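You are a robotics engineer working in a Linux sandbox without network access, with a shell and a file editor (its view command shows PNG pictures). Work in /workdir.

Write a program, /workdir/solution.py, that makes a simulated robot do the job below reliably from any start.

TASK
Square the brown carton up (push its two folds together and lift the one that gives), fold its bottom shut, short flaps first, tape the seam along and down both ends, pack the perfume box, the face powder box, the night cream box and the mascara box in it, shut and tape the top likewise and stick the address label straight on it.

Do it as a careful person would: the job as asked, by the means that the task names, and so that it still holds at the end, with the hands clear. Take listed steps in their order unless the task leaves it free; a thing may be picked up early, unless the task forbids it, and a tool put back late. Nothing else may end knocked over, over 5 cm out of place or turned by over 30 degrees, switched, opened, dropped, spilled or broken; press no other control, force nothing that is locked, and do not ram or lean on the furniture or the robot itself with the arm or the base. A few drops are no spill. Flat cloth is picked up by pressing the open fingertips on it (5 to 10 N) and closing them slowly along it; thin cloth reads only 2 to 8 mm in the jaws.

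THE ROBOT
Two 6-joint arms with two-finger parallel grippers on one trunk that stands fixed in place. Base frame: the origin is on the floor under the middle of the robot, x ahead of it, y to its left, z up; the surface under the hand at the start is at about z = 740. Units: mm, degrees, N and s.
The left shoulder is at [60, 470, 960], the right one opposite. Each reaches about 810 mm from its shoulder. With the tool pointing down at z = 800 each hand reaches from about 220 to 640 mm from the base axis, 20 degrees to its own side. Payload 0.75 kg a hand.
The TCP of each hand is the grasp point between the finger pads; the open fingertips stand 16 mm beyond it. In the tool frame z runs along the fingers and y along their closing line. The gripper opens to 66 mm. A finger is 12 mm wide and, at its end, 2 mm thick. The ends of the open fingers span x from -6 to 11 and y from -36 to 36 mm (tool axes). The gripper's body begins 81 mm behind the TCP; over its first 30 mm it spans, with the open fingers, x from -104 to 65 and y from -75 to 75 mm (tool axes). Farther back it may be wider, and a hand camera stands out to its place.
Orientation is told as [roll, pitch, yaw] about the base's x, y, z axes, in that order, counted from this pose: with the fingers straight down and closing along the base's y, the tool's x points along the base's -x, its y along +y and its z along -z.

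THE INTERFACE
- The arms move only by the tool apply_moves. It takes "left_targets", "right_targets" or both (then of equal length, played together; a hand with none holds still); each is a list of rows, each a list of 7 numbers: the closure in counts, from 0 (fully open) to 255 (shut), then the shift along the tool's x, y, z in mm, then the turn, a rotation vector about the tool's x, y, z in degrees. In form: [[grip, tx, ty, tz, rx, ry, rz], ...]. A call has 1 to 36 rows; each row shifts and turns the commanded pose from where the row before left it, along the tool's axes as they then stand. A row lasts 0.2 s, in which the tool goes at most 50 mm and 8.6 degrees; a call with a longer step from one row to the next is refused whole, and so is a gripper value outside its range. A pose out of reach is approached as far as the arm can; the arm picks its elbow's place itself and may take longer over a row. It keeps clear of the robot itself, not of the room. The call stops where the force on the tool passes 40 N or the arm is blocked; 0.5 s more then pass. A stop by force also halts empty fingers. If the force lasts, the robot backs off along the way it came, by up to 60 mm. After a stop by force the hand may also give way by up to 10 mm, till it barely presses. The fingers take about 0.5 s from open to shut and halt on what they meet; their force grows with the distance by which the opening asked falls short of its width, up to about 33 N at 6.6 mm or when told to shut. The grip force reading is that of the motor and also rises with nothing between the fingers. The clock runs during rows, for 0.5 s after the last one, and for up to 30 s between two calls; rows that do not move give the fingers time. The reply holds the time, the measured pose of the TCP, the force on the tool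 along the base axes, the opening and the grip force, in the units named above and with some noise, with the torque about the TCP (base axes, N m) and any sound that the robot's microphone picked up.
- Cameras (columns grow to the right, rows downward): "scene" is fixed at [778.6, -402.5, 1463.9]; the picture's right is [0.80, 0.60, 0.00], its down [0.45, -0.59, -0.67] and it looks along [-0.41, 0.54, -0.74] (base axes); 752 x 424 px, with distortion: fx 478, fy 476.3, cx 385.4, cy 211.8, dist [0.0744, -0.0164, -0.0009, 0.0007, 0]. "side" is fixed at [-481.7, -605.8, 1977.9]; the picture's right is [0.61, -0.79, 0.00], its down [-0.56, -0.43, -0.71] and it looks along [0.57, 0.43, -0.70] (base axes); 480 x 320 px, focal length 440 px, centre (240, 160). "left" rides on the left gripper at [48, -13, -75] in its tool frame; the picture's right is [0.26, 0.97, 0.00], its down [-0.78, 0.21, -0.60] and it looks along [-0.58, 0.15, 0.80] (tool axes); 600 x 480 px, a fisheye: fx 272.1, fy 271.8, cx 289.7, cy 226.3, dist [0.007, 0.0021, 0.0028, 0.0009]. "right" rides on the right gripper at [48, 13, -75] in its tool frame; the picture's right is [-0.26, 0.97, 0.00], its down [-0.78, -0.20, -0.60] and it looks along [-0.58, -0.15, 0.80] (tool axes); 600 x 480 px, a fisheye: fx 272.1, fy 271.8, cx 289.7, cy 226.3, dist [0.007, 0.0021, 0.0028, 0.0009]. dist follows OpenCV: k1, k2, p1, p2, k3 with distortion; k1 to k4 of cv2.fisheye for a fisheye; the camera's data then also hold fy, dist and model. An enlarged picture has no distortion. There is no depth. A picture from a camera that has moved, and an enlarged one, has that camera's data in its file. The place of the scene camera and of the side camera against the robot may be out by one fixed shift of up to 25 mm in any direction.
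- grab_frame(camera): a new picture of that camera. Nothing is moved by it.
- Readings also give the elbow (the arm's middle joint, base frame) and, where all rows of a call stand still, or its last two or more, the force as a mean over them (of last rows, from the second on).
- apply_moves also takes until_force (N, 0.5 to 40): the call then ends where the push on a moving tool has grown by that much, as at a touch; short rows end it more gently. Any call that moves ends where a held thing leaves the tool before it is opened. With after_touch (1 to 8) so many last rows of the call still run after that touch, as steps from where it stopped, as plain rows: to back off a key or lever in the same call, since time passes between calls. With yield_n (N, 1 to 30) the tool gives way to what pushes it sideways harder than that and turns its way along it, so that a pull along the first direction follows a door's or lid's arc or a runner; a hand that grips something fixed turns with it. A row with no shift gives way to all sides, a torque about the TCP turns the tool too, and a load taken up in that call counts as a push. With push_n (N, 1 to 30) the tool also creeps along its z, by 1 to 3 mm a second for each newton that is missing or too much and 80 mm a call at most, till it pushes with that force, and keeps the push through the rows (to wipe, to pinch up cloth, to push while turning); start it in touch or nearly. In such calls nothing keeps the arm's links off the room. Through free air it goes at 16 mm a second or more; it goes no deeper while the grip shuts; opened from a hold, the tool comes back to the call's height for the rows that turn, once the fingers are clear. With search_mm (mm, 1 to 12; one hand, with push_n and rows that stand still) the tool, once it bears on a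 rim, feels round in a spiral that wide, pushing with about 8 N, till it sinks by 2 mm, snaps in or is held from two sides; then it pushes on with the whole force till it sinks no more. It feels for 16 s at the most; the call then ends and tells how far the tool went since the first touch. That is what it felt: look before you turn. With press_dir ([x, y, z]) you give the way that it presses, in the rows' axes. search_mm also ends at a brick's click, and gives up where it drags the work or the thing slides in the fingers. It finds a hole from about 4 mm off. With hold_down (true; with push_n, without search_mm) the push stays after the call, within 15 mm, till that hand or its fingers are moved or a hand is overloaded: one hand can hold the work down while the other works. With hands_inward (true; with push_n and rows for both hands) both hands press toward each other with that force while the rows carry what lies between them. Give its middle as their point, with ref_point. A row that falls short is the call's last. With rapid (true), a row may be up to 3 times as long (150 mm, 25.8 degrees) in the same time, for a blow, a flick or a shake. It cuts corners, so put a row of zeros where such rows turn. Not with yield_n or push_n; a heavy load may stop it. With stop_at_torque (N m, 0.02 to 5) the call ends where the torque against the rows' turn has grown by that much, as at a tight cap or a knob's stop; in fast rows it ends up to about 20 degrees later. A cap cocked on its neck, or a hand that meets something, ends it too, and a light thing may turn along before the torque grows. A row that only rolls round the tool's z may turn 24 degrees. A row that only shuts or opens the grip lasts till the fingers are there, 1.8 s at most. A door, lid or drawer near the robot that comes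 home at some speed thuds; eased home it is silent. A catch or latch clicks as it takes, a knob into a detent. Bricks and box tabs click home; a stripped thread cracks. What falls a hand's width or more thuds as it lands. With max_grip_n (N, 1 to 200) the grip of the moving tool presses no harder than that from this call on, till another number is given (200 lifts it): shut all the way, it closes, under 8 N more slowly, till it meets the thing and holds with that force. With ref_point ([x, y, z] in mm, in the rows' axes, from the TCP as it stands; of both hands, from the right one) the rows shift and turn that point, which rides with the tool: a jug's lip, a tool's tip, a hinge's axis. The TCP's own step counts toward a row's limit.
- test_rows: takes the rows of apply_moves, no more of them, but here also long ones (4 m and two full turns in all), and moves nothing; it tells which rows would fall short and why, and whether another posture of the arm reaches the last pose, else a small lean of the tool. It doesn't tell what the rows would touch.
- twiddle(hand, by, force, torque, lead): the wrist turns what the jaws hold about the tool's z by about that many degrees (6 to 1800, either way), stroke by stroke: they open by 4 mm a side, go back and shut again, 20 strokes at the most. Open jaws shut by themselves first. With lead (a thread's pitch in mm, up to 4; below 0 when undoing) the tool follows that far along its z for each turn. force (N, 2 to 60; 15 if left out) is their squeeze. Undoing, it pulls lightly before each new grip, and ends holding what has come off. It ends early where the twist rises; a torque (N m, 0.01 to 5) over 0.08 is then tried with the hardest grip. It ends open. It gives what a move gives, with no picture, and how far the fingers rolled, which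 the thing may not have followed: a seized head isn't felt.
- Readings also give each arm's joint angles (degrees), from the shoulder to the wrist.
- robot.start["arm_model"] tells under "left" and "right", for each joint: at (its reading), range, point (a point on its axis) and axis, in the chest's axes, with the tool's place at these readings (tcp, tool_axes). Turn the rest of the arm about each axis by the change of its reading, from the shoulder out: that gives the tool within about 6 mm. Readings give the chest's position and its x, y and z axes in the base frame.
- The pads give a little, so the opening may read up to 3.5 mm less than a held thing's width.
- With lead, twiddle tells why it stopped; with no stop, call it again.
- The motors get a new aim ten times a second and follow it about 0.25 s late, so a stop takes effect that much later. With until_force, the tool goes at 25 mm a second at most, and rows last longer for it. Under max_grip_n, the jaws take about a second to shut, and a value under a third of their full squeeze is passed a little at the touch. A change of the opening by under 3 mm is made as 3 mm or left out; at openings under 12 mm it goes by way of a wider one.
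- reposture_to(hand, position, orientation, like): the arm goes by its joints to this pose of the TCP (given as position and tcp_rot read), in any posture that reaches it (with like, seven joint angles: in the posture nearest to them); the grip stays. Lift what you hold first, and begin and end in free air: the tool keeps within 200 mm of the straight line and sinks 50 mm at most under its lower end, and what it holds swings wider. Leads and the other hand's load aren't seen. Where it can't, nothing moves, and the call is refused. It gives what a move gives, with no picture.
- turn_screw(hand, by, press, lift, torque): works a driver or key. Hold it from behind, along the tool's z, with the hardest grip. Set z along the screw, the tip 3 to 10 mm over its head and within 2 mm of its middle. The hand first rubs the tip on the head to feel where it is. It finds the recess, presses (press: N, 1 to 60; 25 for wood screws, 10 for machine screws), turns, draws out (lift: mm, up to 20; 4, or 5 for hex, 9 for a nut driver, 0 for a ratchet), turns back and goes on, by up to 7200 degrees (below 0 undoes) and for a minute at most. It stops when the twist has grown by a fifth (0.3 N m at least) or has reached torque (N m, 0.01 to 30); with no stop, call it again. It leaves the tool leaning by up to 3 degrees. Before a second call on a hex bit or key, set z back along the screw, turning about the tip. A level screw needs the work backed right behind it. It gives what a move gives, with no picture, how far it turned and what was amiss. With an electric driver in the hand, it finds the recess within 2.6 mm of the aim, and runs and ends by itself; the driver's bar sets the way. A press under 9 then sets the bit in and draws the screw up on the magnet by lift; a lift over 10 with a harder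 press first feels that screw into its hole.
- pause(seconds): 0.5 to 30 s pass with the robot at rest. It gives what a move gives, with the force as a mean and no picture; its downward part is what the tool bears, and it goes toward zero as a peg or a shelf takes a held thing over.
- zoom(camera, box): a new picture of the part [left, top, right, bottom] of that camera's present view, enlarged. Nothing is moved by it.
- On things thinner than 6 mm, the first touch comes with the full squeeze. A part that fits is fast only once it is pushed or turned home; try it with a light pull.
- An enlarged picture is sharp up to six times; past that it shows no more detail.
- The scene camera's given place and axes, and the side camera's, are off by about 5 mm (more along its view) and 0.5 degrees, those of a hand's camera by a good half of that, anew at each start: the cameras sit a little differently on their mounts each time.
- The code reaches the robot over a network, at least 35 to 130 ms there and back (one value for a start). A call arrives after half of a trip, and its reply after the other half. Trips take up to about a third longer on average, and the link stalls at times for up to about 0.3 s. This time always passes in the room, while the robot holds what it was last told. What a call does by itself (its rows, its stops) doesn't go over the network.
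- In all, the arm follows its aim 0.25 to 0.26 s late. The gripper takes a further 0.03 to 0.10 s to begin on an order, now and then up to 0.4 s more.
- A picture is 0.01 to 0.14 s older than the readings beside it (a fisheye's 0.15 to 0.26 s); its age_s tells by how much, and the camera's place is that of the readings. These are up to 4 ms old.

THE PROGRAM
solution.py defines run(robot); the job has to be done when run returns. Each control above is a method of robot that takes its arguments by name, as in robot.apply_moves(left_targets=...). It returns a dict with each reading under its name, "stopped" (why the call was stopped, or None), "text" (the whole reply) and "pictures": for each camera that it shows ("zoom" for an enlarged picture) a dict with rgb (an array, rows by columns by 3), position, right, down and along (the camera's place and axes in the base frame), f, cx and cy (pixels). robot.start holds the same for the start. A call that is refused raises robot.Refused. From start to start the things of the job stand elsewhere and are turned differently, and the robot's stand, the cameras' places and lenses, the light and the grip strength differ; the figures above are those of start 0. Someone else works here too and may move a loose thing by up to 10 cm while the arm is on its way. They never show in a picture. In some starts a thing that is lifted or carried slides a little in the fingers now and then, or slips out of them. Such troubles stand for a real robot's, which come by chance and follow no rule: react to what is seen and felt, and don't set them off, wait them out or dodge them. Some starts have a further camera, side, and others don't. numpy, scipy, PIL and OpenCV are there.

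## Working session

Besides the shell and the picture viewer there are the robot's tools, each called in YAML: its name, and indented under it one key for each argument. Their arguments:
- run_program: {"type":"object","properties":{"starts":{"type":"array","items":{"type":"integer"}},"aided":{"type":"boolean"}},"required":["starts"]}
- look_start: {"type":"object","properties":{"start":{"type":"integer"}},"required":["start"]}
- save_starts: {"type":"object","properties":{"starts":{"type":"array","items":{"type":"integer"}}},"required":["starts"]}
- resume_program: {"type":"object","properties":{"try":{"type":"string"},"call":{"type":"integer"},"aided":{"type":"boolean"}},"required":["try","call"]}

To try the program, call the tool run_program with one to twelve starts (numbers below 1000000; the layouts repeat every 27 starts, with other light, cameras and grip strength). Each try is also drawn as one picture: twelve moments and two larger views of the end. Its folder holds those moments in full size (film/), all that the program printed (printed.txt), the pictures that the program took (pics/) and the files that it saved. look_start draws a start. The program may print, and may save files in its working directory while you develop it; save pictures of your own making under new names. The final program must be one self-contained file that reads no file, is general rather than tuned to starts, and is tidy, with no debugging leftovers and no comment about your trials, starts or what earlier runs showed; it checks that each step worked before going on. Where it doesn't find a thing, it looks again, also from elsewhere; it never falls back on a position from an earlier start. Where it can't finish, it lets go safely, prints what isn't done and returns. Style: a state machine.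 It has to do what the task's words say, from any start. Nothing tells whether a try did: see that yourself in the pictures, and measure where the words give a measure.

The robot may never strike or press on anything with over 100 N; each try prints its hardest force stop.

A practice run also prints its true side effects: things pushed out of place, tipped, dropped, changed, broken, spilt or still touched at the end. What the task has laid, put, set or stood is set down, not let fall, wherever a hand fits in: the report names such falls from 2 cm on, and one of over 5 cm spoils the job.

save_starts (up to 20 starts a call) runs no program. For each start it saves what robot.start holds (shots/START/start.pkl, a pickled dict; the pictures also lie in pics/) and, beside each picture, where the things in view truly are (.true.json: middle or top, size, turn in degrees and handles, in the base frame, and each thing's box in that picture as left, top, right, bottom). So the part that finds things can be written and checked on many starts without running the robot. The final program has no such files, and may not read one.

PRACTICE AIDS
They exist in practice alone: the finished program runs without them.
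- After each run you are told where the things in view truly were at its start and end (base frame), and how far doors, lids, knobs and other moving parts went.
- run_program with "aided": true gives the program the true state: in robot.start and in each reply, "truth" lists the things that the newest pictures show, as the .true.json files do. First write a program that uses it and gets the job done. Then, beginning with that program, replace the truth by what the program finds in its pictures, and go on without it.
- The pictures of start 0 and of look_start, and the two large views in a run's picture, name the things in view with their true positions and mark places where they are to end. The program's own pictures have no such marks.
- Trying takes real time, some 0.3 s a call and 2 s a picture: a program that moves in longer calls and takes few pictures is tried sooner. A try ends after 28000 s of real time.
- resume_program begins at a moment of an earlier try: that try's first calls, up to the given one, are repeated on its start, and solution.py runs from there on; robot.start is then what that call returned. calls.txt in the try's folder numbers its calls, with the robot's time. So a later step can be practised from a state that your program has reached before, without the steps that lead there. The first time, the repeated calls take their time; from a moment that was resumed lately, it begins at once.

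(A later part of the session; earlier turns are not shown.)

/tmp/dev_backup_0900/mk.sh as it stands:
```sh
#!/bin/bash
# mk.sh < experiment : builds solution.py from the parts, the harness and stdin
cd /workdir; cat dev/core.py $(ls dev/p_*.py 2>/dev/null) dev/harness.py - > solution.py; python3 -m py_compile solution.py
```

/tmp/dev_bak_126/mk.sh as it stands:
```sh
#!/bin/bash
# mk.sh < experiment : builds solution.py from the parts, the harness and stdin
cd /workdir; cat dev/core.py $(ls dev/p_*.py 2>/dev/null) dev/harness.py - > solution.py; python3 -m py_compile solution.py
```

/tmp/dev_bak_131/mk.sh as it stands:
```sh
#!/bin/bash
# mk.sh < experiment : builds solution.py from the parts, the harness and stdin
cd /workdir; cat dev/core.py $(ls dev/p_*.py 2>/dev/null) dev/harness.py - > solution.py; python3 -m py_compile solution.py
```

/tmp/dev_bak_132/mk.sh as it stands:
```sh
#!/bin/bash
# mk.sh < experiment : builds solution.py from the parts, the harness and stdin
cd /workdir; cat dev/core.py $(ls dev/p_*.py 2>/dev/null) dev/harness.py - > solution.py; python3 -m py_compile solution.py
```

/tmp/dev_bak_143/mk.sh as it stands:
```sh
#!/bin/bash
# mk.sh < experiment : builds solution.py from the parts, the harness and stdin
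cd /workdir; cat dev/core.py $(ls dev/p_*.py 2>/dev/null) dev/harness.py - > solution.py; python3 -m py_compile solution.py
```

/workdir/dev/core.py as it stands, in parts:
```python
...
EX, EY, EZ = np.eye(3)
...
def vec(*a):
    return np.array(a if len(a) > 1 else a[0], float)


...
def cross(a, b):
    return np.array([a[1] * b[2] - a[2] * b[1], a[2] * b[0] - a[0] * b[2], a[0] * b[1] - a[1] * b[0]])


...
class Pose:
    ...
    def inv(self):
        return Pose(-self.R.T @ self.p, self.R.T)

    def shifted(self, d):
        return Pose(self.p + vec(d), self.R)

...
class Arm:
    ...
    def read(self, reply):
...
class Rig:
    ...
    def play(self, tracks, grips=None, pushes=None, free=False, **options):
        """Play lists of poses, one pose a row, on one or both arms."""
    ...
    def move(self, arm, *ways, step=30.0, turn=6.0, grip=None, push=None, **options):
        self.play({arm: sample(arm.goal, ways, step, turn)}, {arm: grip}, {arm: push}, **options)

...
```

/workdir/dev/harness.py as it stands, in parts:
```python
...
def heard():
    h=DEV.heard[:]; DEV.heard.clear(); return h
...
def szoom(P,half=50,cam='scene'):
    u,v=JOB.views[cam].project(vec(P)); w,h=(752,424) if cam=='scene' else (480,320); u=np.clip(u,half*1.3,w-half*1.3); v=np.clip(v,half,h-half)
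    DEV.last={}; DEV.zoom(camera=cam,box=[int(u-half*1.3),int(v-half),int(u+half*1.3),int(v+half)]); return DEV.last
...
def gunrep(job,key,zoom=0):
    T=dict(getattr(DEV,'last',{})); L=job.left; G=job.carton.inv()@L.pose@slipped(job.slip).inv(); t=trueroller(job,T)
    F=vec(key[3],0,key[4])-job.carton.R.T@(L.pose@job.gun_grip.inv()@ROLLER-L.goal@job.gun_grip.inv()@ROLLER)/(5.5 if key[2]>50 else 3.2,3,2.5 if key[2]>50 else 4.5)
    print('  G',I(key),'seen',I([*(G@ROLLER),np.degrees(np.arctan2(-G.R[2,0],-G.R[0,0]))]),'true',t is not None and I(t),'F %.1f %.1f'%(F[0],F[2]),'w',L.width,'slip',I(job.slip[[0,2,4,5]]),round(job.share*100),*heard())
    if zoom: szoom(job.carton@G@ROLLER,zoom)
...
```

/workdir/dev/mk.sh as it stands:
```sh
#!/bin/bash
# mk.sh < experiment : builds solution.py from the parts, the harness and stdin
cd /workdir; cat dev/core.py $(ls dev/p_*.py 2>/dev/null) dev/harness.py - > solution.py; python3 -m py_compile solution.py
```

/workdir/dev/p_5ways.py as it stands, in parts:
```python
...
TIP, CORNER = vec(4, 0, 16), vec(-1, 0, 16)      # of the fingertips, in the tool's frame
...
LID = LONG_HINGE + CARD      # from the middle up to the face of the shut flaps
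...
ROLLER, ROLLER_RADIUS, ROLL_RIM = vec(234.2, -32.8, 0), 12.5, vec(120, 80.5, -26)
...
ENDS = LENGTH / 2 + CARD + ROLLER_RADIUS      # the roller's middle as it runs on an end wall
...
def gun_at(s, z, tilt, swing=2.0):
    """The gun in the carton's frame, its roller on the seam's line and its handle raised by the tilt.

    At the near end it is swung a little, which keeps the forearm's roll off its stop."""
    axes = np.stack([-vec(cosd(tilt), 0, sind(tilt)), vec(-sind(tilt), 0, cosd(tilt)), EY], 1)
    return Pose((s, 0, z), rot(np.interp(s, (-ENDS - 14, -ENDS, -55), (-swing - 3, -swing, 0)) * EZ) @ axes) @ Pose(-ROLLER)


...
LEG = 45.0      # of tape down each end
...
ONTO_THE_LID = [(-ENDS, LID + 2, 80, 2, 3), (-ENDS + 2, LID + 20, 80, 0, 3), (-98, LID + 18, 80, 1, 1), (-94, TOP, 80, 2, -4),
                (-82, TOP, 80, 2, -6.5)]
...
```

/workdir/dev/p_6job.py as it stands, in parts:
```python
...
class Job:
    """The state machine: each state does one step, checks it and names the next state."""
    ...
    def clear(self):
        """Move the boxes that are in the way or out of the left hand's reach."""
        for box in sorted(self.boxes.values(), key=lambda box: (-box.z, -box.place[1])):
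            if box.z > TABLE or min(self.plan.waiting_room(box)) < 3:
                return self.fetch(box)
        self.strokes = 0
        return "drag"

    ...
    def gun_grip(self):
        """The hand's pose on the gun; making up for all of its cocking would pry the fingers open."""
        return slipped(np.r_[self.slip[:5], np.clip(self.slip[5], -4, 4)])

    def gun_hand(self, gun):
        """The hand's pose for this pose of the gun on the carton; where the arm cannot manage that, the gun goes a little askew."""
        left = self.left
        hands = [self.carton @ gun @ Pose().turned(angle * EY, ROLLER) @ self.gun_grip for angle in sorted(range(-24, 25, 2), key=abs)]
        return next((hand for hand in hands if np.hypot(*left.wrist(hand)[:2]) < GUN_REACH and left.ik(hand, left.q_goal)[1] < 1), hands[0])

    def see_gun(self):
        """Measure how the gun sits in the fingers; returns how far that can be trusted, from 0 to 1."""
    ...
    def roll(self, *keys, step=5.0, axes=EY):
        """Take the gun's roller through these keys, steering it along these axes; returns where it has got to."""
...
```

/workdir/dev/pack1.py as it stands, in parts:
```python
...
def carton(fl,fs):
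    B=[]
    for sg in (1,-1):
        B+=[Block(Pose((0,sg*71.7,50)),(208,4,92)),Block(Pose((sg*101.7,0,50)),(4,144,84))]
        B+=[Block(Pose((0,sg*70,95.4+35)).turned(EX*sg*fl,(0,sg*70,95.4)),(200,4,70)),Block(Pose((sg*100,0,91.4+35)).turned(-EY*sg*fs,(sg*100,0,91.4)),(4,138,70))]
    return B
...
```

```bash
cd /workdir/dev; sed -n 228,305p p_5ways.py
```

```text
    return touch((along, arm.side * (WIDTH / 2 + CARD + off), 33), -arm.side * EY)


GUN_GRIP = Pose((47, 0, -11), TOOL_DOWN)      # in the gun's frame
ROLLER, ROLLER_RADIUS, ROLL_RIM = vec(234.2, -32.8, 0), 12.5, vec(120, 80.5, -26)
GUN_LOAD = 0.33, GUN_GRIP.inv() @ vec(132, 12, 0)
ENDS = LENGTH / 2 + CARD + ROLLER_RADIUS      # the roller's middle as it runs on an end wall
TOP = LID + ROLLER_RADIUS      # and on the shut flaps
GUN_RESTS = -21.6, 48.0      # standing on its roll, it leans on the end of its handle or on its nose
GUN_REACH = 550.0      # with the wrist farther out, the shoulder does not lift the gun


def slipped(x):
    """The hand's pose on the gun after that has shifted and turned in the fingers."""
    return GUN_GRIP @ Pose().turned(x[3:], (4, 0, -11)).shifted(x[:3])


def gun_at(s, z, tilt, swing=2.0):
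    """The gun in the carton's frame, its roller on the seam's line and its handle raised by the tilt.

    At the near end it is swung a little, which keeps the forearm's roll off its stop."""
    axes = np.stack([-vec(cosd(tilt), 0, sind(tilt)), vec(-sind(tilt), 0, cosd(tilt)), EY], 1)
    return Pose((s, 0, z), rot(np.interp(s, (-ENDS - 14, -ENDS, -55), (-swing - 3, -swing, 0)) * EZ) @ axes) @ Pose(-ROLLER)


def gun_rising(gun, slide):
    """The gun as it is rolled up over the rim of its tape, which keeps its weight off the fingers."""
    drawn = vec(max((gun @ (250 * EY))[0] - 465, 0), slide, 0)      # to where the arm can lift it
    return [(gun @ Pose().turned(-80 * t * EX, ROLL_RIM)).shifted(-t * drawn) for t in np.linspace(0, 1, 19)]


def gun_standing(share, pitch):
    """The gun, from lying on its side to standing on its roll."""
    return Pose().turned(-90 * share * EX, ROLL_RIM) @ Pose().turned(share * pitch * EZ, (127, 27, 0))


def laying(pitch, way, t):
    """The hand on a standing gun as it lays that down, with t going from 1 to 0."""
    first, last, along, end = way
    slant = rot((last + t * (first - last)) * EX) @ rot(along * EY)
    return gun_standing(end + t * (1 - end), pitch) @ Pose(47 * EX, slant @ TOOL_DOWN)


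LAYING = [(20, 4, -25, 0), (38, 8, 0, 0), (38, 8, -25, 0), (90, 90, 0, 0.4), (90, 90, -30, 0.4)]
"""The hand's slant across the handle at first and at last, its slant along it, and how far the gun stands when it is let go."""


def gun_aloft(gun):
    """The gun upright and nose down, above the place where it lay."""
    hand = lying(place_of(gun)) @ gun_at(0, 0, 50) @ GUN_GRIP
    return Pose((*np.minimum((gun @ GUN_GRIP.p)[:2], (400, 350)), TABLE + 370), hand.R) @ GUN_GRIP.inv()


LEG = 45.0      # of tape down each end
AGAINST_THE_END = [(-ENDS, LID - LEG, 80, newtons, 0) for newtons in (4, 7, 7)]
UP_THE_END = [(-ENDS, LID - 39, 80, 7, 2), (-ENDS, LID - 26, 80, 7, 2.5), (-ENDS, LID - 11, 80, 7, 3)]
ONTO_THE_LID = [(-ENDS, LID + 2, 80, 2, 3), (-ENDS + 2, LID + 20, 80, 0, 3), (-98, LID + 18, 80, 1, 1), (-94, TOP, 80, 2, -4),
                (-82, TOP, 80, 2, -6.5)]
ALONG_THE_SEAM = [(s, TOP, tilt, 2, -6.5) for s, tilt in ((-60, 78), (-35, 74), (-10, 67), (15, 58), (40, 49), (60, 41), (78, 32), (95, 24))]
OVER_THE_EDGE = [(99, TOP, 22, 2, 0), (ENDS + 4, TOP, 20, 1, 0), (ENDS + 3, LID - 11, 20, 0, -1.5)]
CUTTING = [(ENDS, LID - LEG, 20, -2, 0), (ENDS + 2, LID - LEG + 3, 45, -2, 0), (ENDS + 8, LID - LEG + 6, 62, -2, 0),
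           (ENDS + 40, LID - LEG + 14, 62, 0, 0)]
"""The roller's place along the seam and its height, the gun's tilt, and the roller's push along the seam and upward."""
TAPING = [(-ENDS - 14, LID + 40, 80), (-ENDS - 14, LID - LEG, 80)] + [
    key[:3] for key in AGAINST_THE_END + UP_THE_END + ONTO_THE_LID + ALONG_THE_SEAM + OVER_THE_EDGE + CUTTING]


def down_the_end(depth):
    return ENDS, LID - depth, 20, -7, -1.5


def tipping(share):
    """The carton's middle, from where it stood on its flaps to where it lies on its far end."""
    return Pose((0, 0, np.interp(share, (0, 0.25, 0.75, 1), (ON_FLAPS, 160, 160, LENGTH / 2 + CARD))),
                rot(np.interp(share, (0.15, 0.85), (0, 90)) * EY))


def righting(share):
```

```bash
cd /workdir; cat > /tmp/ne.py <<'E'
import re,glob,sys
for d in sorted(glob.glob('runs/14[38]_start*')+glob.glob('runs/14[0-2]_start*')):
    try: L=open(d+'/printed.txt').read().splitlines()
    except: continue
    i=0
    for i,l in enumerate(L):
        if l.startswith('== start_tape'):
            G=[x for x in L[i:i+30] if x.startswith('  G (-116') or x.startswith('  G (-114')][:8]
            sw=[x for x in L[i-4:i] if 'aimed' in x]
            q=[x for x in L[i-6:i] if 'enter left' in x]
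            out=[]
            for g in G[:6]:
                m=re.search(r'seen \((\S+) .* F (\S+) (\S+) w (\S+) slip \((\S+) (\S+) (\S+) (\S+)\) \d+(.*)',g)
                out.append('%s/%s/%s%s'%(m[1],m[2],m[8],'r' if 'rip' in m[9] else ' '))
            m=re.search(r'seen \((\S+) (\S+) .* slip \((\S+) (\S+) (\S+) (\S+)\)',G[-1])
            print(d[5:].replace('_start','_'),' '.join(out),'y',m[2],'slip',m[5],sw[-1].split()[-1] if sw else '', re.findall(r'\[.*?\]',q[-1])[0].replace(' ','') if q else '')
E
python3 /tmp/ne.py | tail -48
```

```text
143_196 -112/3.1/0  -111/5.3/1r -115/5.4/3  -115/5.9/4r -115/5.7/6  -115/5.5/6r y -1 slip -4 2 [61.-6.121.158.26.31.]
143_196 -114/3.2/0  -114/5.6/2r -115/5.7/3  -115/6.0/5r -116/5.9/6  -116/5.6/6r y 1 slip -3 2 [59.1.129.162.42.24.]
143_197 -116/3.6/0  -115/5.9/1r -115/5.9/2  -116/6.2/4r -116/5.9/5  -117/6.0/6r y -1 slip -6 2 [55.-9.122.139.27.48.]
143_197 -114/3.1/0  -113/5.6/1r -114/6.3/2  -114/6.0/3r -115/5.8/4  -117/5.9/6r y 0 slip -12 2 [56.-3.126.141.31.43.]
143_199 -116/3.7/0  -115/5.4/2r -115/6.0/3  -117/5.9/5r -117/6.2/6  -117/5.9/6r y 1 slip -3 2 [57.-9.124.139.32.47.]
143_199 -115/3.3/0  -114/5.5/2r -117/5.6/5  -117/6.0/6r -117/5.2/7  -117/5.1/7r y 1 slip -4 2 [58.-1.132.154.44.30.]
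143_203 -117/3.4/1  -115/4.4/5  -115/4.9/7  -115/3.8/8  -115/3.8/9  -115/3.8/9  y -5 slip -21 5 [64.-5.117.150.22.37.]
143_203 -117/3.4/1  -117/5.1/4  -114/4.8/7  -115/4.5/8  -115/4.1/8r -116/4.1/9  y 1 slip -11 5 [63.-4.116.145.19.43.]
143_203 -117/3.4/2  -118/4.5/7  -115/4.2/8r -117/4.2/9r -117/4.2/9r -119/4.2/9  y -3 slip -19 2 [64.1.121.152.24.34.]
143_203 -108/2.4/0  -101/4.3/0  -102/4.2/0  -102/4.3/0  -101/4.3/0  -101/4.3/0  y -1 slip -23 2 [64.1.121.153.25.32.]
143_203 -122/4.3/4  -115/5.1/6r -115/4.9/7r -115/4.5/8r -117/4.6/8  -116/4.4/8r y 3 slip -11 2 [64.1.123.158.28.26.]
143_204 -114/3.4/0  -112/4.9/2r -113/5.5/4  -114/5.8/5r -114/5.6/5  -114/5.6/6r y 0 slip -13 2 [52.-8.120.123.27.61.]
143_204 -120/4.0/1  -117/6.0/3r -119/6.4/5  -120/6.3/6r -119/5.5/7r -117/5.6/7r y -1 slip -6 2 [56.0.130.153.44.30.]
143_212 -115/3.3/0  -116/5.5/2r -117/5.8/4  -117/5.7/6  -116/5.4/7r -108/3.7/7r y 0 slip -3 2 [54.-10.125.138.33.47.]
143_212 -115/3.4/0  -115/5.5/2r -112/5.4/3  -113/5.6/4r -114/5.3/6  -116/4.9/7r y 1 slip -5 2 [57.-2.131.154.41.31.]
143_219 -113/3.2/0  -111/5.1/2r -110/5.2/3  -109/5.1/4r -113/5.1/6  -114/5.2/6r y -1 slip -6 2 [55.-7.121.137.28.49.]
143_219 -113/3.3/0  -111/5.0/1r -113/5.4/3  -110/5.7/3r -109/5.4/3r -114/5.1/5  y 1 slip -4 2 [58.-0.130.160.42.25.]
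143_221 -128/5.0/4r -120/6.4/6  -121/6.3/6  -120/6.3/6r -119/5.8/7  -118/5.6/7r y 2 slip -3 2 [57.-14.127.148.22.39.]
143_221 -119/4.1/0  -118/5.4/3r -119/5.6/6  -119/5.5/7r -119/4.9/8  -120/4.9/8r y -1 slip -7 5 [56.-4.135.159.43.26.]
148_230 -115/3.2/1  -114/5.3/2r -114/5.2/5  -114/5.3/6r -115/4.6/7  -115/4.6/7r y -1 slip -8 2 [63.-8.120.147.20.41.]
148_230 -113/2.6/1  -113/5.0/3r -115/5.0/6  -116/5.2/7r -117/4.5/8  -117/4.3/8r y 0 slip -8 2 [64.-0.128.163.35.25.]
148_231 -115/3.6/0  -115/6.0/1r -114/5.7/2  -115/6.1/3r -116/6.2/4  -116/6.1/5r y -1 slip -2 2 [57.-8.124.147.31.40.]
148_231 -115/3.4/0  -115/6.1/1r -116/6.3/1  -116/6.2/2r -116/6.2/4  -116/6.2/5r y -1 slip -1 2 [57.0.130.158.44.27.]
148_232 -113/3.3/0  -113/5.9/1r -113/5.9/1  -112/5.8/2r -112/5.6/3r -102/4.0/3r y 1 slip -1 2 [57.-10.126.146.32.41.]
148_232 -117/4.0/1r -118/6.5/2r -118/6.6/3  -117/6.8/4r -117/6.2/5  -116/5.8/6r y 1 slip -3 2 [56.-4.133.150.42.31.]
148_233 -115/3.4/0  -115/6.0/1r -115/6.0/2  -115/5.8/4r -117/6.1/5  -117/6.1/6r y 1 slip -3 2 [54.-9.124.143.31.44.]
148_233 -114/3.4/0r -116/5.5/2  -115/6.0/3  -117/6.1/5r -117/6.2/6  -118/5.6/7r y 1 slip -3 2 [57.1.130.156.43.29.]
148_234 -113/2.5/1  -112/4.5/4  -114/4.5/7  -115/4.2/8  -116/4.2/8  -116/4.0/9  y -21 slip -17 2 [53.-11.123.117.30.67.]
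148_234 -113/2.6/1  -112/4.5/4  -114/4.8/7  -115/4.3/8  -116/4.1/9  -117/4.1/9  y -22 slip -15 2 [53.-11.124.125.32.59.]
148_234 -118/2.7/2  -115/3.7/7  -116/4.0/9  -116/3.9/9  -116/3.8/9  -117/3.8/9r y -18 slip -23 2 [53.-11.123.117.30.67.]
148_235 -115/3.5/0  -115/5.9/2r -115/6.1/3  -115/6.1/4r -114/5.6/5  -114/5.4/6r y 2 slip -7 2 [53.-9.123.132.30.53.]
148_235 -114/2.8/0  -115/5.8/2r -116/5.7/4  -114/5.7/5r -116/5.1/7r -116/4.7/8  y -5 slip -17 2 [56.-2.130.151.38.32.]
148_253 -116/3.3/0  -115/4.7/3  -115/4.8/6  -115/4.4/8r -115/4.3/8  -116/4.1/8r y -10 slip -14 2 [57.-11.124.129.26.57.]
148_253 -118/3.8/1  -115/5.4/3r -117/5.4/6  -118/5.6/7r -118/5.2/7  -118/5.2/7r y -1 slip -6 2 [57.-3.131.147.41.36.]
```

```bash
cd /workdir; cat dev/rp.sh; sed -n 1,110p dev/harness.py
```

```text
#!/bin/bash
# rp.sh RUN : resume points (state -> call number)
cd /workdir/runs/$1*/; python3 - <<'P'
import glob,pickle,re
import numpy as np
L=[l for l in open('calls.txt')]
for f in sorted(glob.glob('snap_*.key')):
    n,t,state,*_=pickle.load(open(f,'rb'))
    c=[l.split()[0] for l in L if 'pause' in l and any(abs(float(x)-t)<.06 for x in re.findall(r'\d+\.\d+',l)[:1])]
    print(state,c,end='; ')
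print()
P


# ---- dev only
import pickle, time, os, glob, io, traceback
np.set_printoptions(precision=1,suppress=True,linewidth=220)
Pose.__repr__=lambda s:'%s z%s y%s'%(s.p.round(1),(s.R[:,2]*100).round(),(s.R[:,1]*100).round())
class Dev:
    """wraps the robot: counts calls, keeps pictures and truth"""
    def __init__(s,robot): s.r=robot; s.start=robot.start; s.Refused=robot.Refused; s.n=0; s.T={}; s.shots=[]; s.heard=[]; s.t=0; s.said=[]
    def __getattr__(s,k):
        f=getattr(s.r,k)
        def call(**a):
            s.n+=1; r=f(**a); s.t=r.get('time_s',s.t)
            if r.get('pictures') and r.get('truth'): s.last={t['name'].replace('brown carton','c'):t for t in r['truth']}; s.T.update(s.last)
            s.heard+=[l.replace('heard: ','') for l in r.get('text','').split('\n') if l.startswith('heard')]
            if r.get('stopped'): print('   [%d stop: %s]'%(s.n,str(r['stopped'])[:70]))
            return r
        return call
class SceneView:
    """A picture with its lens and the place it was taken from."""

    def __init__(self, picture):
        self.rgb = picture["rgb"]
        u, _, vt = np.linalg.svd(vec([picture[k] for k in ("right", "down", "along")]).T)
        self.pose = Pose(picture["position"], u @ vt)
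        self.f = vec(picture["f"], picture.get("fy", picture["f"]))
        self.centre = vec(picture["cx"], picture["cy"])
        self.fisheye = picture.get("model") == "fisheye"
        self.dist = vec(list(picture.get("dist", ())) + [0] * 5)[:5]

    def bend(self, t):
        k, s = self.dist, t * t
        return 1 + s * (k[0] + s * (k[1] + s * (k[2] + s * k[3])))

    def warp(self, a, b):
        k1, k2, p1, p2, k3 = self.dist
        s = np.minimum(a * a + b * b, 2.0)
        return 1 + s * (k1 + s * (k2 + s * k3)), 2 * p1 * a * b + p2 * (s + 2 * a * a), p1 * (s + 2 * b * b) + 2 * p2 * a * b

    def project(self, points, pose=None):
        x, y, z = np.moveaxis((pose or self.pose).inv() @ points, -1, 0)
        if self.fisheye:
            r = np.hypot(x, y) + 1e-9
            t = np.arctan2(r, z)
            scale = t * self.bend(t) / r
            a, b = x * scale, y * scale
        else:
            a, b = x / np.maximum(z, 1e-3), y / np.maximum(z, 1e-3)
            gain, da, db = self.warp(a, b)
            a, b = a * gain + da, b * gain + db
        return np.stack([a, b], -1) * self.f + self.centre

class Saver(pickle.Pickler):
    def persistent_id(s,o):
        if isinstance(o,type) and globals().get(o.__name__) is o: return o.__name__
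        if isinstance(o,Dev): return 'DEV'
class Loader(pickle.Unpickler):
    def persistent_load(s,k): return globals()[k]
_sight=Sight.__init__
def sight(self,picture,arm):
    _sight(self,picture,arm)
    self.png,self.meta,self.w=cv2.imencode('.png',picture['rgb'])[1],{k:v for k,v in picture.items() if k!='rgb'},arm.width
    if 'DEV' in globals(): DEV.shots.append(dict(n=DEV.n,state=JOB.state,arm=arm.name,q=arm.q.copy(),reading=(arm.reading.p,arm.reading.R),offset=arm.offset.copy(),skew=arm.skew.copy(),width=arm.width,tone=arm.table_tone,
        meta={k:v for k,v in picture.items() if k!='rgb'},png=self.png,truth=getattr(DEV,'last',{})))
Sight.__init__=sight
def _get(s): return s.png,s.meta,s.arm,s.q,s.mount,s.hidden.astype(bool).tobytes()[:0],s.w
def _set(s,v): s.later=v
def wake(s):
    png,meta,arm,q,mount,_,w=s.later; keep=arm.q,arm.width; arm.q,arm.width=q,w; _sight(s,dict(meta,rgb=cv2.imdecode(png,1)),arm); arm.q,arm.width=keep; s.mount=mount; s.place(); s.png,s.meta,s.w=png,meta,w
Sight.__getstate__=_get; Sight.__setstate__=_set
def heard():
    h=DEV.heard[:]; DEV.heard.clear(); return h
def TT(cams=('scene','side')):
    T={}
    for c in cams:
        try: DEV.last={}; DEV.grab_frame(camera=c); T.update(DEV.last)
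        except DEV.Refused: pass
        if sum(k.startswith('c ') for k in T)>6: break
    return T
def szoom(P,half=50,cam='scene'):
    u,v=JOB.views[cam].project(vec(P)); w,h=(752,424) if cam=='scene' else (480,320); u=np.clip(u,half*1.3,w-half*1.3); v=np.clip(v,half,h-half)
    DEV.last={}; DEV.zoom(camera=cam,box=[int(u-half*1.3),int(v-half),int(u+half*1.3),int(v+half)]); return DEV.last
CP={'left wall':(101.7,0,0),'right wall':(-101.7,0,0),'back wall':(0,71.7,0)}
CV={'left bottom flap':(100,0,-42),'right bottom flap':(-100,0,-42),'left top flap':(100,0,42),'right top flap':(-100,0,42),
    'front bottom flap':(0,-70,-46),'back bottom flap':(0,70,-46),'front top flap':(0,-70,46),'back top flap':(0,70,46)}
def cpose(T):
    A=[];B=[]
    for k,p in CP.items():
        if 'c '+k in T: A.append(p);B.append(T['c '+k]['centre'])
    for k,p in CV.items():
        if 'c '+k in T: A.append(p);B.append(T['c '+k]['pivot'])
    if 'c' in T: A.append((0,-71.7,0));B.append(T['c']['centre'])
    if len(A)<3: return Pose()
    A=vec(A);B=vec(B); R=Rotation.align_vectors(B-B.mean(0),A-A.mean(0))[0].as_matrix()
    return Pose(B.mean(0)-R@A.mean(0),R)
def flaps(T): return ' '.join('%s=%d'%(''.join(w[0] for w in n.split()[1:3]),round(float(str(t['now']).split()[0]))) for n,t in sorted(T.items()) if 'now' in t and n.startswith('c '))
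def tell(tag='',T=None):
    T=TT() if T is None else T; c=cpose(T); print('  T',tag,c.p.round(),'hd %.1f up %.2f'%(wrap(place_of(c)[2],180),c.R[2,2]),flaps(T),*heard())
    return T
def truecarton(job,T):
    c=cpose(T)
    if c.R[:,2]@job.carton.R[:,2]<0: c=c@Pose(R=rot((180,0,0)))
    if c.R[:,0]@job.carton.R[:,0]<0: c=c@Pose(R=rot((0,0,180)))
    return c
def check_carton(job,T=None):
    T=T or TT(); d=job.carton.inv()@truecarton(job,T); print('  true-seen',d.p,rotvec(d.R),flaps(T))
def report(job,tag,zoom=0):
    T=TT(('side',))
    if len(T)<9: T=TT(('scene',))|T
    if zoom: szoom(job.carton.p+(0,0,50),zoom)
```

```bash
cd /workdir; sed -n 110,181p dev/harness.py; ls runs/148_start234 | head -50; ls runs/143_start203 | grep snap | head -40; grep -v "^---" runs/143_start203/printed.txt | grep "^== \|^[a-z_]*:" | sed -n '14,70p' | tr '\n' ';'
```

```text
    if zoom: szoom(job.carton.p+(0,0,50),zoom)
    d=job.carton.inv()@truecarton(job,T); k='b' if not job.turned else 't'
    print('  R',tag,'moved',d.p.round(),rotvec(d.R).round(),*[w for w in flaps(T).split() if w[1]==k or w[:2]=='lw'],*[a.name[0]+' %s F%s w%.1f'%((job.carton.R.T@(a.pose.p-a.goal.p)).round(),(job.carton.R.T@a.force).round(),a.width) for a in job.rig.arms if a.pose.p[2]<TABLE+300],*heard())
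def snapshot(job):
    b=io.BytesIO(); Saver(b).dump(job); pickle.dump((DEV.n,DEV.t,job.state,np.r_[job.left.q,job.right.q],job.start_id),open('snap_%03d.key'%DEV.n,'wb')); open('snap_%03d.job'%DEV.n,'wb').write(b.getvalue())
def restore(robot):
    q=np.r_[robot.start['left_joint angles'],robot.start['right_joint angles']][[0,1,3,4,5,6,7,8,10,11,12,13]] if 'left_joint angles' in robot.start else None
    best=None
    for f in sorted(glob.glob('/workdir/runs/*/snap_*.key'))[::-1]:
        n,t,state,qq,sid=pickle.load(open(f,'rb')); d=abs(t-robot.start['time_s'])*.3+np.abs(q-qq).sum()
        if best is None or d<best[0]-.01: best=d,f,n,t
    print('restored',best); DEV.n,DEV.t=best[2:]
    job=Loader(open(best[1][:-3]+'job','rb')).load()
    for k,v in Job(DEV).__dict__.items() if 'arm_model' in robot.start else (('troubles',Counter()),('taken',{}),('strokes',0),('holding',dict.fromkeys(job.rig.arms))):
        if k not in job.__dict__: setattr(job,k,dict.fromkeys(job.rig.arms) if k=='holding' else v)
    job.__dict__.pop('gun_grip',None)
    for v in job.views.values(): v.__class__=SceneView
    if job.state=='tape': job.state='start_tape'
    if not hasattr(job,'to_do'): job.to_do=[]
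    if not hasattr(job.rig,'heard'): job.rig.heard=Counter()
    if not hasattr(job,'stance'): job.stance=Pose(ON_FLAPS*EZ)
    if hasattr(job,'plan'): job.plan.__dict__.pop('slide',None)
    for a in job.rig.arms:
        if not hasattr(a,'cast'): a.cast=(a.table_tone+(.313,-.022,0))*(1,1,0)
    for x in getattr(job,'sights',[]): wake(x)
    if hasattr(job,'gun') and not hasattr(job,'gun_home'): job.gun_home=job.gun
    if not hasattr(job,'piles'): job.piles=Counter()
    if not hasattr(job,'boxes'): job.boxes={}
    for n,b in list(job.boxes.items()):
        if isinstance(b,Pose): job.note_box(Box(n,place_of(b),b.p[2]))
    for a in job.rig.arms:
        if not hasattr(a,'friction'): a.friction=vec(0.1, 0.65, 0.39, 0.14, 0.17, 0.17)
    return job
END=None; FIRST=None; LOUD=False
def before(job): pass
def after(job): pass
def run(robot):
    global DEV,JOB
    DEV=Dev(robot)
    if robot.start['time_s']>1: JOB=restore(robot); JOB.rig.note(robot.start)
    else:
        JOB=Job(DEV); JOB.start_id=0; JOB.views={k:SceneView(v) for k,v in robot.start['pictures'].items()}
        for v in JOB.views.values(): v.rgb=None
    if FIRST: JOB.state=FIRST
    try:
        before(JOB)
        while JOB.state!=END and JOB.state!='done':
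            t0=time.process_time(); print('== %s (call %d, %.0f s)'%(JOB.state,DEV.n,DEV.t))
            if hasattr(JOB,'advance'): JOB.advance()
            else: JOB.state=getattr(JOB,JOB.state)()
            JOB.rig.note(DEV.pause(seconds=.5)); snapshot(JOB); after(JOB)
            if time.process_time()-t0>15: print('   cpu',round(time.process_time()-t0))
        print('== end at %s (call %d, %.0f s)'%(JOB.state,DEV.n,DEV.t),len(JOB.to_do),'to do')
    except Exception: print(''.join(l for l in traceback.format_exc().splitlines(1) if '^' not in l and '~~' not in l)[-600:],'call',DEV.n)
    pickle.dump(dict(shots=DEV.shots,start={k:v for k,v in robot.start.items() if k!='pictures'},offs=[(a.offset,a.skew) for a in JOB.rig.arms]),open('shots.pkl','wb')); print('-'*2100)
def chop(every=4,zoom=0,upto=99):
    """report inside Job.press"""
    press=Job.press
    def p(self,rows):
        n=max(map(len,rows.values()))
        for k,i in enumerate(range(0,n,every)):
            if k>=upto: raise KeyError
            press(self,{a:r[min(i,len(r)-1):i+every] for a,r in rows.items()}); report(self,'row %d'%(i+every),zoom)
    Job.press=p
def trueroller(job,T):
    t=T.get('red tape gun')
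    if not t or not t.get('handles'): return None
    h,c=job.carton.inv()@vec([t['handles'][0],t['centre']]); d=c-h; a=np.degrees(np.arctan2(-d[2],-d[0]))
    e=gun_at(0,0,0).R@vec(93.4,17.2,0); al=a-np.degrees(np.arctan2(-e[2],-e[0]))
    r=c-gun_at(0,0,al)@vec(93.4,17.2,0); r[1]=c[1]+d[1]*1.45
    return np.r_[r,wrap(al)]
def I(v): return '('+' '.join('%d'%round(x) for x in np.ravel(v))+')'
calls.txt
film
film.png
pics
printed.txt
shots.pkl
snap_087.job
snap_087.key
snap_088.job
snap_088.key
snap_107.job
snap_107.key
snap_128.job
snap_128.key
snap_149.job
snap_149.key
snap_168.job
snap_168.key
snap_188.job
snap_188.key
snap_189.job
snap_189.key
snap_204.job
snap_204.key
snap_220.job
snap_220.key
snap_231.job
snap_231.key
snap_244.job
snap_244.key
snap_253.job
snap_253.key
snap_270.job
snap_270.key
snap_282.job
snap_282.key
snap_318.job
snap_318.key
snap_346.job
snap_346.key
snap_371.job
snap_371.key
snap_381.job
snap_381.key
snap_405.job
snap_405.key
snap_428.job
snap_428.key
snap_444.job
snap_444.key
snap_087.job
snap_087.key
snap_088.job
snap_088.key
snap_1018.job
snap_1018.key
snap_1033.job
snap_1033.key
snap_1044.job
snap_1044.key
snap_106.job
snap_106.key
snap_1079.job
snap_1079.key
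snap_1082.job
snap_1082.key
snap_1096.job
snap_1096.key
snap_1112.job
snap_1112.key
snap_1122.job
snap_1122.key
snap_1157.job
snap_1157.key
snap_1160.job
snap_1160.key
snap_1174.job
snap_1174.key
snap_1190.job
snap_1190.key
snap_1202.job
snap_1202.key
snap_1237.job
snap_1237.key
snap_128.job
snap_128.key
snap_1296.job
snap_1296.key
snap_1309.job
snap_1309.key
== check_square (call 251, 506 s);== stand_up (call 268, 545 s);== crease_flaps (call 282, 573 s);== fold_short_flaps (call 321, 637 s);== hold_short_flaps (call 348, 690 s);== trap_short_flaps (call 371, 726 s);== fold_long_flaps (call 383, 754 s);== shut_lid (call 408, 790 s);== take_gun (call 429, 837 s);== aim_gun (call 445, 864 s);== start_tape (call 456, 881 s);start_tape: the tape has not caught;== back_off (call 492, 915 s);== put_gun_back (call 494, 917 s);== take_gun (call 505, 938 s);== aim_gun (call 521, 964 s);== start_tape (call 535, 987 s);== run_tape (call 570, 1017 s);== put_gun_back (call 629, 1084 s);== check_tape (call 642, 1106 s);== tip_over (call 667, 1159 s);== set_upright (call 693, 1212 s);== spread_flaps (call 724, 1276 s);== pack (call 745, 1307 s);== pack (call 783, 1374 s);== pack (call 811, 1428 s);== pack (call 834, 1464 s);== pack (call 856, 1497 s);== crease_flaps (call 857, 1498 s);== fold_short_flaps (call 892, 1557 s);== hold_short_flaps (call 920, 1612 s);== trap_short_flaps (call 945, 1651 s);== fold_long_flaps (call 958, 1677 s);== shut_lid (call 991, 1725 s);== take_gun (call 1018, 1777 s);== aim_gun (call 1033, 1804 s);== start_tape (call 1044, 1818 s);start_tape: the tape has not caught;== back_off (call 1080, 1851 s);== put_gun_back (call 1082, 1854 s);== take_gun (call 1096, 1878 s);== aim_gun (call 1112, 1905 s);== start_tape (call 1122, 1924 s);start_tape: the tape has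 not caught;== back_off (call 1158, 1964 s);== put_gun_back (call 1160, 1966 s);== take_gun (call 1174, 1992 s);== aim_gun (call 1190, 2018 s);== start_tape (call 1202, 2032 s);== run_tape (call 1237, 2062 s);== put_gun_back (call 1296, 2129 s);== check_tape (call 1309, 2150 s);== take_label (call 1334, 2204 s);== lay_label (call 1354, 2236 s);== press_label (call 1382, 2281 s);== check_label (call 1410, 2315 s);== finish (call 1427, 2351 s);
```

```bash
cd /workdir; cat > /tmp/e1.txt <<'E'
END='run_tape'
N0,N1,ROWS=7.5,10.5,9
def start_tape(self):
    rig,left=self.rig,self.left; self.steering=np.zeros(3)
    rig.move(self.right, self.right.goal, push=(-14 * EZ, TIP))
    self.roll(*[(-ENDS, LID - LEG, 80, n, 0) for n in (3,4.5,4.5)])
    rig.heard.clear()
    keys=[(-ENDS,LID-LEG,80,N0,1)]+[(-ENDS,z,80,n,u) for z,n,u in np.linspace((LID-LEG,N0,2),(LID-9,N1,3),ROWS)]
    guns=[gun_at(*k[:3],self.swing).shifted(self.steering) for k in keys]
    rig.play({left:[self.gun_hand(g) for g in guns]},pushes={left:[(self.carton.R @ (k[3] * cross(g.R[:, 2], EZ) + k[4] * EZ), self.gun_grip.inv() @ ROLLER) for g,k in zip(guns,keys)]})
    self.see_gun(); gunrep(self,vec(keys[-1]).round())
    self.roll(*ONTO_THE_LID)
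    for c in self.views:
        if c in('side',): szoom(self.carton@vec(-103,0,25),25,c)
    print(rig.heard, list(self.views))
    return 'run_tape'
Job.start_tape=start_tape
E
dev/mk.sh < /tmp/e1.txt
```

```text
(no output)
```

resume_program:
  try: "148_start234"
  call: 453
  aided: true

```text
start 234: the program ran to its end; ended at 884 s after 30 calls; force stops 0; side effects: pc carton back bottom is still touched; pc carton front bottom is still touched; pc gun is still touched; picture: runs/152_start234/film.png
truly, at the start (base frame, mm): perfume box middle [455.0, 372.0, 757.0], turned 66.0 degrees; brown carton inside top [379.0, 134.0, 813.0], turned -79.0 degrees; face powder box middle [382.0, -171.0, 752.0], turned 24.0 degrees; night cream box middle [571.0, 349.0, 758.0], turned 135.0 degrees; mascara box middle [516.0, -190.0, 751.0], turned 128.0 degrees; address label middle [594.0, -150.0, 815.0], turned -98.0 degrees; brown carton back bottom flap middle [363.0, -11.0, 751.0], turned to 0.0 degrees (shut 90.0, open 0.0); brown carton back wall middle [443.0, 4.0, 751.0], turned to 178.0 degrees (shut 90.0, open 0.0); brown carton right wall middle [449.0, -26.0, 744.0], turned to 2.0 degrees (shut 90.0, open 0.0); brown carton left bottom flap middle [336.0, 157.0, 748.0], turned to 0.0 degrees (shut 90.0, open 0.0); brown carton left wall middle [412.0, 171.0, 748.0], turned to 2.0 degrees (shut 90.0, open 0.0); brown carton right top flap middle [525.0, -11.0, 744.0], turned to -0.0 degrees (shut 90.0, open 0.0); brown carton back top flap middle [523.0, 19.0, 751.0], turned to 0.0 degrees (shut 90.0, open 0.0); brown carton front bottom flap middle [338.0, 127.0, 742.0], turned to 0.0 degrees (shut 90.0, open 0.0);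 purple sponge pack middle [405.0, -310.0, 785.0], turned -90.0 degrees; brown carton left top flap middle [488.0, 185.0, 748.0], turned to 0.0 degrees (shut 90.0, open 0.0)
truly, at the end (base frame, mm): brown carton middle [377.0, 170.0, 856.0], turned -164.0 degrees; perfume box middle [455.0, 372.0, 757.0], turned 66.0 degrees; brown carton inside top [397.0, 101.0, 896.0], turned -164.0 degrees; face powder box middle [430.0, 615.0, 752.0], turned 163.0 degrees; night cream box middle [366.0, 448.0, 758.0], turned 176.0 degrees; mascara box middle [363.0, 546.0, 751.0], turned -157.0 degrees; address label middle [594.0, -150.0, 815.0], turned -98.0 degrees; brown carton left bottom flap middle [460.0, 119.0, 898.0], turned to 90.0 degrees (shut 90.0, open 0.0); brown carton front bottom flap middle [387.0, 135.0, 902.0], turned to 90.3 degrees (shut 90.0, open 0.0); brown carton back bottom flap middle [406.0, 66.0, 902.0], turned to 90.3 degrees (shut 90.0, open 0.0); red tape gun middle [296.0, 71.0, 1064.0], turned -162.0 degrees; brown carton left wall middle [494.0, 129.0, 856.0], turned to 89.3 degrees (shut 90.0, open 0.0); brown carton back wall middle [416.0, 31.0, 856.0], turned to 90.7 degrees (shut 90.0, open 0.0); brown carton right bottom flap middle [333.0, 82.0, 898.0], turned to 90.0 degrees (shut 90.0, open 0.0); brown carton left top flap middle [494.0, 129.0, 779.0], turned to -0.0 degrees (shut 90.0, open 0.0); brown carton right wall middle [298.0, 72.0, 856.0], turned to 89.3 degrees (shut 90.0, open 0.0)
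truly, parts that move: brown carton back bottom flap turns from 90 (shut) to 0 (open) degrees: 0 at the start, -1.5 to 90.3 on the way, 90.3 at the end; brown carton back wall turns from 90 (shut) to 0 (open) degrees: 178 at the start, 45 to 178 on the way, 90.7 at the end; brown carton right wall turns from 90 (shut) to 0 (open) degrees: 2 at the start, 2 to 135 on the way, 89.3 at the end; brown carton left bottom flap turns from 90 (shut) to 0 (open) degrees: 0 at the start, 0 to 91.9 on the way, 90 at the end; brown carton left wall turns from 90 (shut) to 0 (open) degrees: 2 at the start, 2 to 135 on the way, 89.3 at the end; brown carton right top flap turns from 90 (shut) to 0 (open) degrees: -0 at the start, -0 to -0 on the way, -0 at the end; brown carton back top flap turns from 90 (shut) to 0 (open) degrees: 0 at the start, -0.5 to 1.5 on the way, -0.4 at the end; brown carton front bottom flap turns from 90 (shut) to 0 (open) degrees: 0 at the start, -1.5 to 90.3 on the way, 90.3 at the end
 (-87 -10 70 82) true (-87 -15 64 81) F -0.3 0.3 w 19.5 slip (-1 8 -20 -2) 84
  G (-94 62 80 2 -4) seen (-83 -2 65 82) true (-83 -7 60 80) F 0.1 -5.1 w 19.5 slip (-1 7 -20 -3) 86 rip
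  G (-82 62 80 2 -6) seen (-75 1 65 81) true (-74 -4 60 80) F 0.6 -6.3 w 19.5 slip (-1 8 -20 -2) 90 rip
Counter({'heard': 3, 'rip': 3}) ['scene', 'right', 'left', 'side']
== end at run_tape (call 483, 884 s) 7 to do
------------------------------------------------------------------------------------------------------------------------------------------------------------------------------------------------------------------------------------------------------------------------------------------------------------------------------------------------------------------------------------------------------------------------------------------------------------------------------------------------------------------------------------------------------------------------------------------------------------------------------------------------------------------------------------------------------------------------------------------------------------------------------------------------------------------------------------------------------------------------------------------------------------------------------------------------------------------------------------------------------------------------------------------------------------------------------------------------------------------------------------------------------------------------------------------------------------------------------------------------------------------------------------------------------------------------------------------------------------------------------------------------------------------------------------------------------------------------------------------------------------------------------------------------------------------------------------------------------------------------------------------------------------------------------------------------------------------------------------------------------------------------------------------------------------------------------------------------------------------------------------------------------------------------------------------------------------------------------------------------------------------------------------------------------------------------------------------------------------------------------------------------------------------------------------
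```

```bash
cd /workdir; ls runs | tail -5; grep -v "^---" runs/152_start234/printed.txt; ls runs/152_start234/pics | tail -4; rm -f runs/152*/snap_*
```

```text
148_start234
148_start235
148_start253
148_start254
152_start234
restored (np.float64(0.6869503311768563), '/workdir/runs/148_start234/snap_453.key', 453, 856.4)
== start_tape (call 453, 856 s)
  G (-116 5 80 3 0) seen (-115 1 4 80) true (-109 1 5 79) F 2.3 0.6 w 20.3 slip (0 4 -7 1) 91
  G (-116 5 80 4 0) seen (-114 -2 6 80) true (-110 1 7 79) F 2.8 -0.3 w 20.3 slip (0 4 -8 2) 92
  G (-116 5 80 4 0) seen (-113 -2 6 80) true (-109 -1 7 79) F 3.0 -0.4 w 20.3 slip (0 5 -8 2) 90
  G (-116 41 80 10 3) seen (-108 -1 48 79) true (-108 -2 47 77) F 4.3 0.2 w 22.9 slip (0 5 -8 9) 70 rip
  G (-116 52 80 2 3) seen (-108 -10 59 82) true (-101 -11 55 83) F 1.6 0.4 w 19.5 slip (-1 6 -11 2) 91
  G (-114 70 80 0 3) seen (-102 -20 76 83) true (-99 -21 70 82) F -0.5 0.8 w 19.5 slip (-1 7 -17 -1) 83
  G (-98 68 80 1 1) seen (-87 -10 70 82) true (-87 -15 64 81) F -0.3 0.3 w 19.5 slip (-1 8 -20 -2) 84
  G (-94 62 80 2 -4) seen (-83 -2 65 82) true (-83 -7 60 80) F 0.1 -5.1 w 19.5 slip (-1 7 -20 -3) 86 rip
  G (-82 62 80 2 -6) seen (-75 1 65 81) true (-74 -4 60 80) F 0.6 -6.3 w 19.5 slip (-1 8 -20 -2) 90 rip
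Counter({'heard': 3, 'rip': 3}) ['scene', 'right', 'left', 'side']
== end at run_tape (call 483, 884 s) 7 to do
533_left.json
533_left.png
534_zoom.json
534_zoom.png
```

View /workdir/runs/152_start234/pics/534_zoom.png

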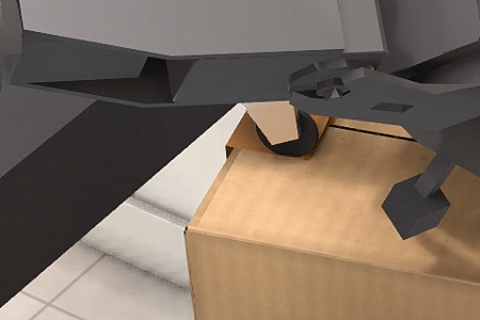

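```bash
cd /workdir; cat > /tmp/e1.txt <<'E'
END='tip_over'
N0,N1,ROWS=7.5,10.5,9
def start_tape(self):
    rig,left=self.rig,self.left; self.steering=np.zeros(3)
    rig.move(self.right, self.right.goal, push=(-14 * EZ, TIP))
    self.roll(*[(-ENDS, LID - LEG, 80, n, 0) for n in (3,4.5,4.5)])
    rig.heard.clear()
    def go(keys):
        guns=[gun_at(*k[:3],self.swing).shifted(self.steering) for k in keys]
        rig.play({left:[self.gun_hand(g) for g in guns]},pushes={left:[(self.carton.R @ (k[3] * cross(g.R[:, 2], EZ) + k[4] * EZ), self.gun_grip.inv() @ ROLLER) for g,k in zip(guns,keys)]})
        self.see_gun(); gunrep(self,vec(keys[-1]).round())
    go([(-ENDS,LID-LEG,80,N0,1)]+[(-ENDS,z,80,n,u) for z,n,u in np.linspace((LID-LEG,N0,2),(LID-11,N1,3),ROWS)]+[(-ENDS,LID-11,80,n,3) for n in np.linspace(N1,1,10)])
    go([(-ENDS,LID-11,80,1,3)]*3)
    go([(-ENDS,LID-11,80,0,3)]*3)
    go([(-ENDS,LID-11,80,-1,3)]*3)
    self.roll((-ENDS, LID + 2, 80, 0, 3),(-ENDS, LID + 10, 80, 0, 3),*ONTO_THE_LID[1:])
    print(rig.heard)
    return 'run_tape'
Job.start_tape=start_tape
def after(j):
    global END
    if j.state=='back_off': END=j.state
E
dev/mk.sh < /tmp/e1.txt
```

```text
(no output)
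```

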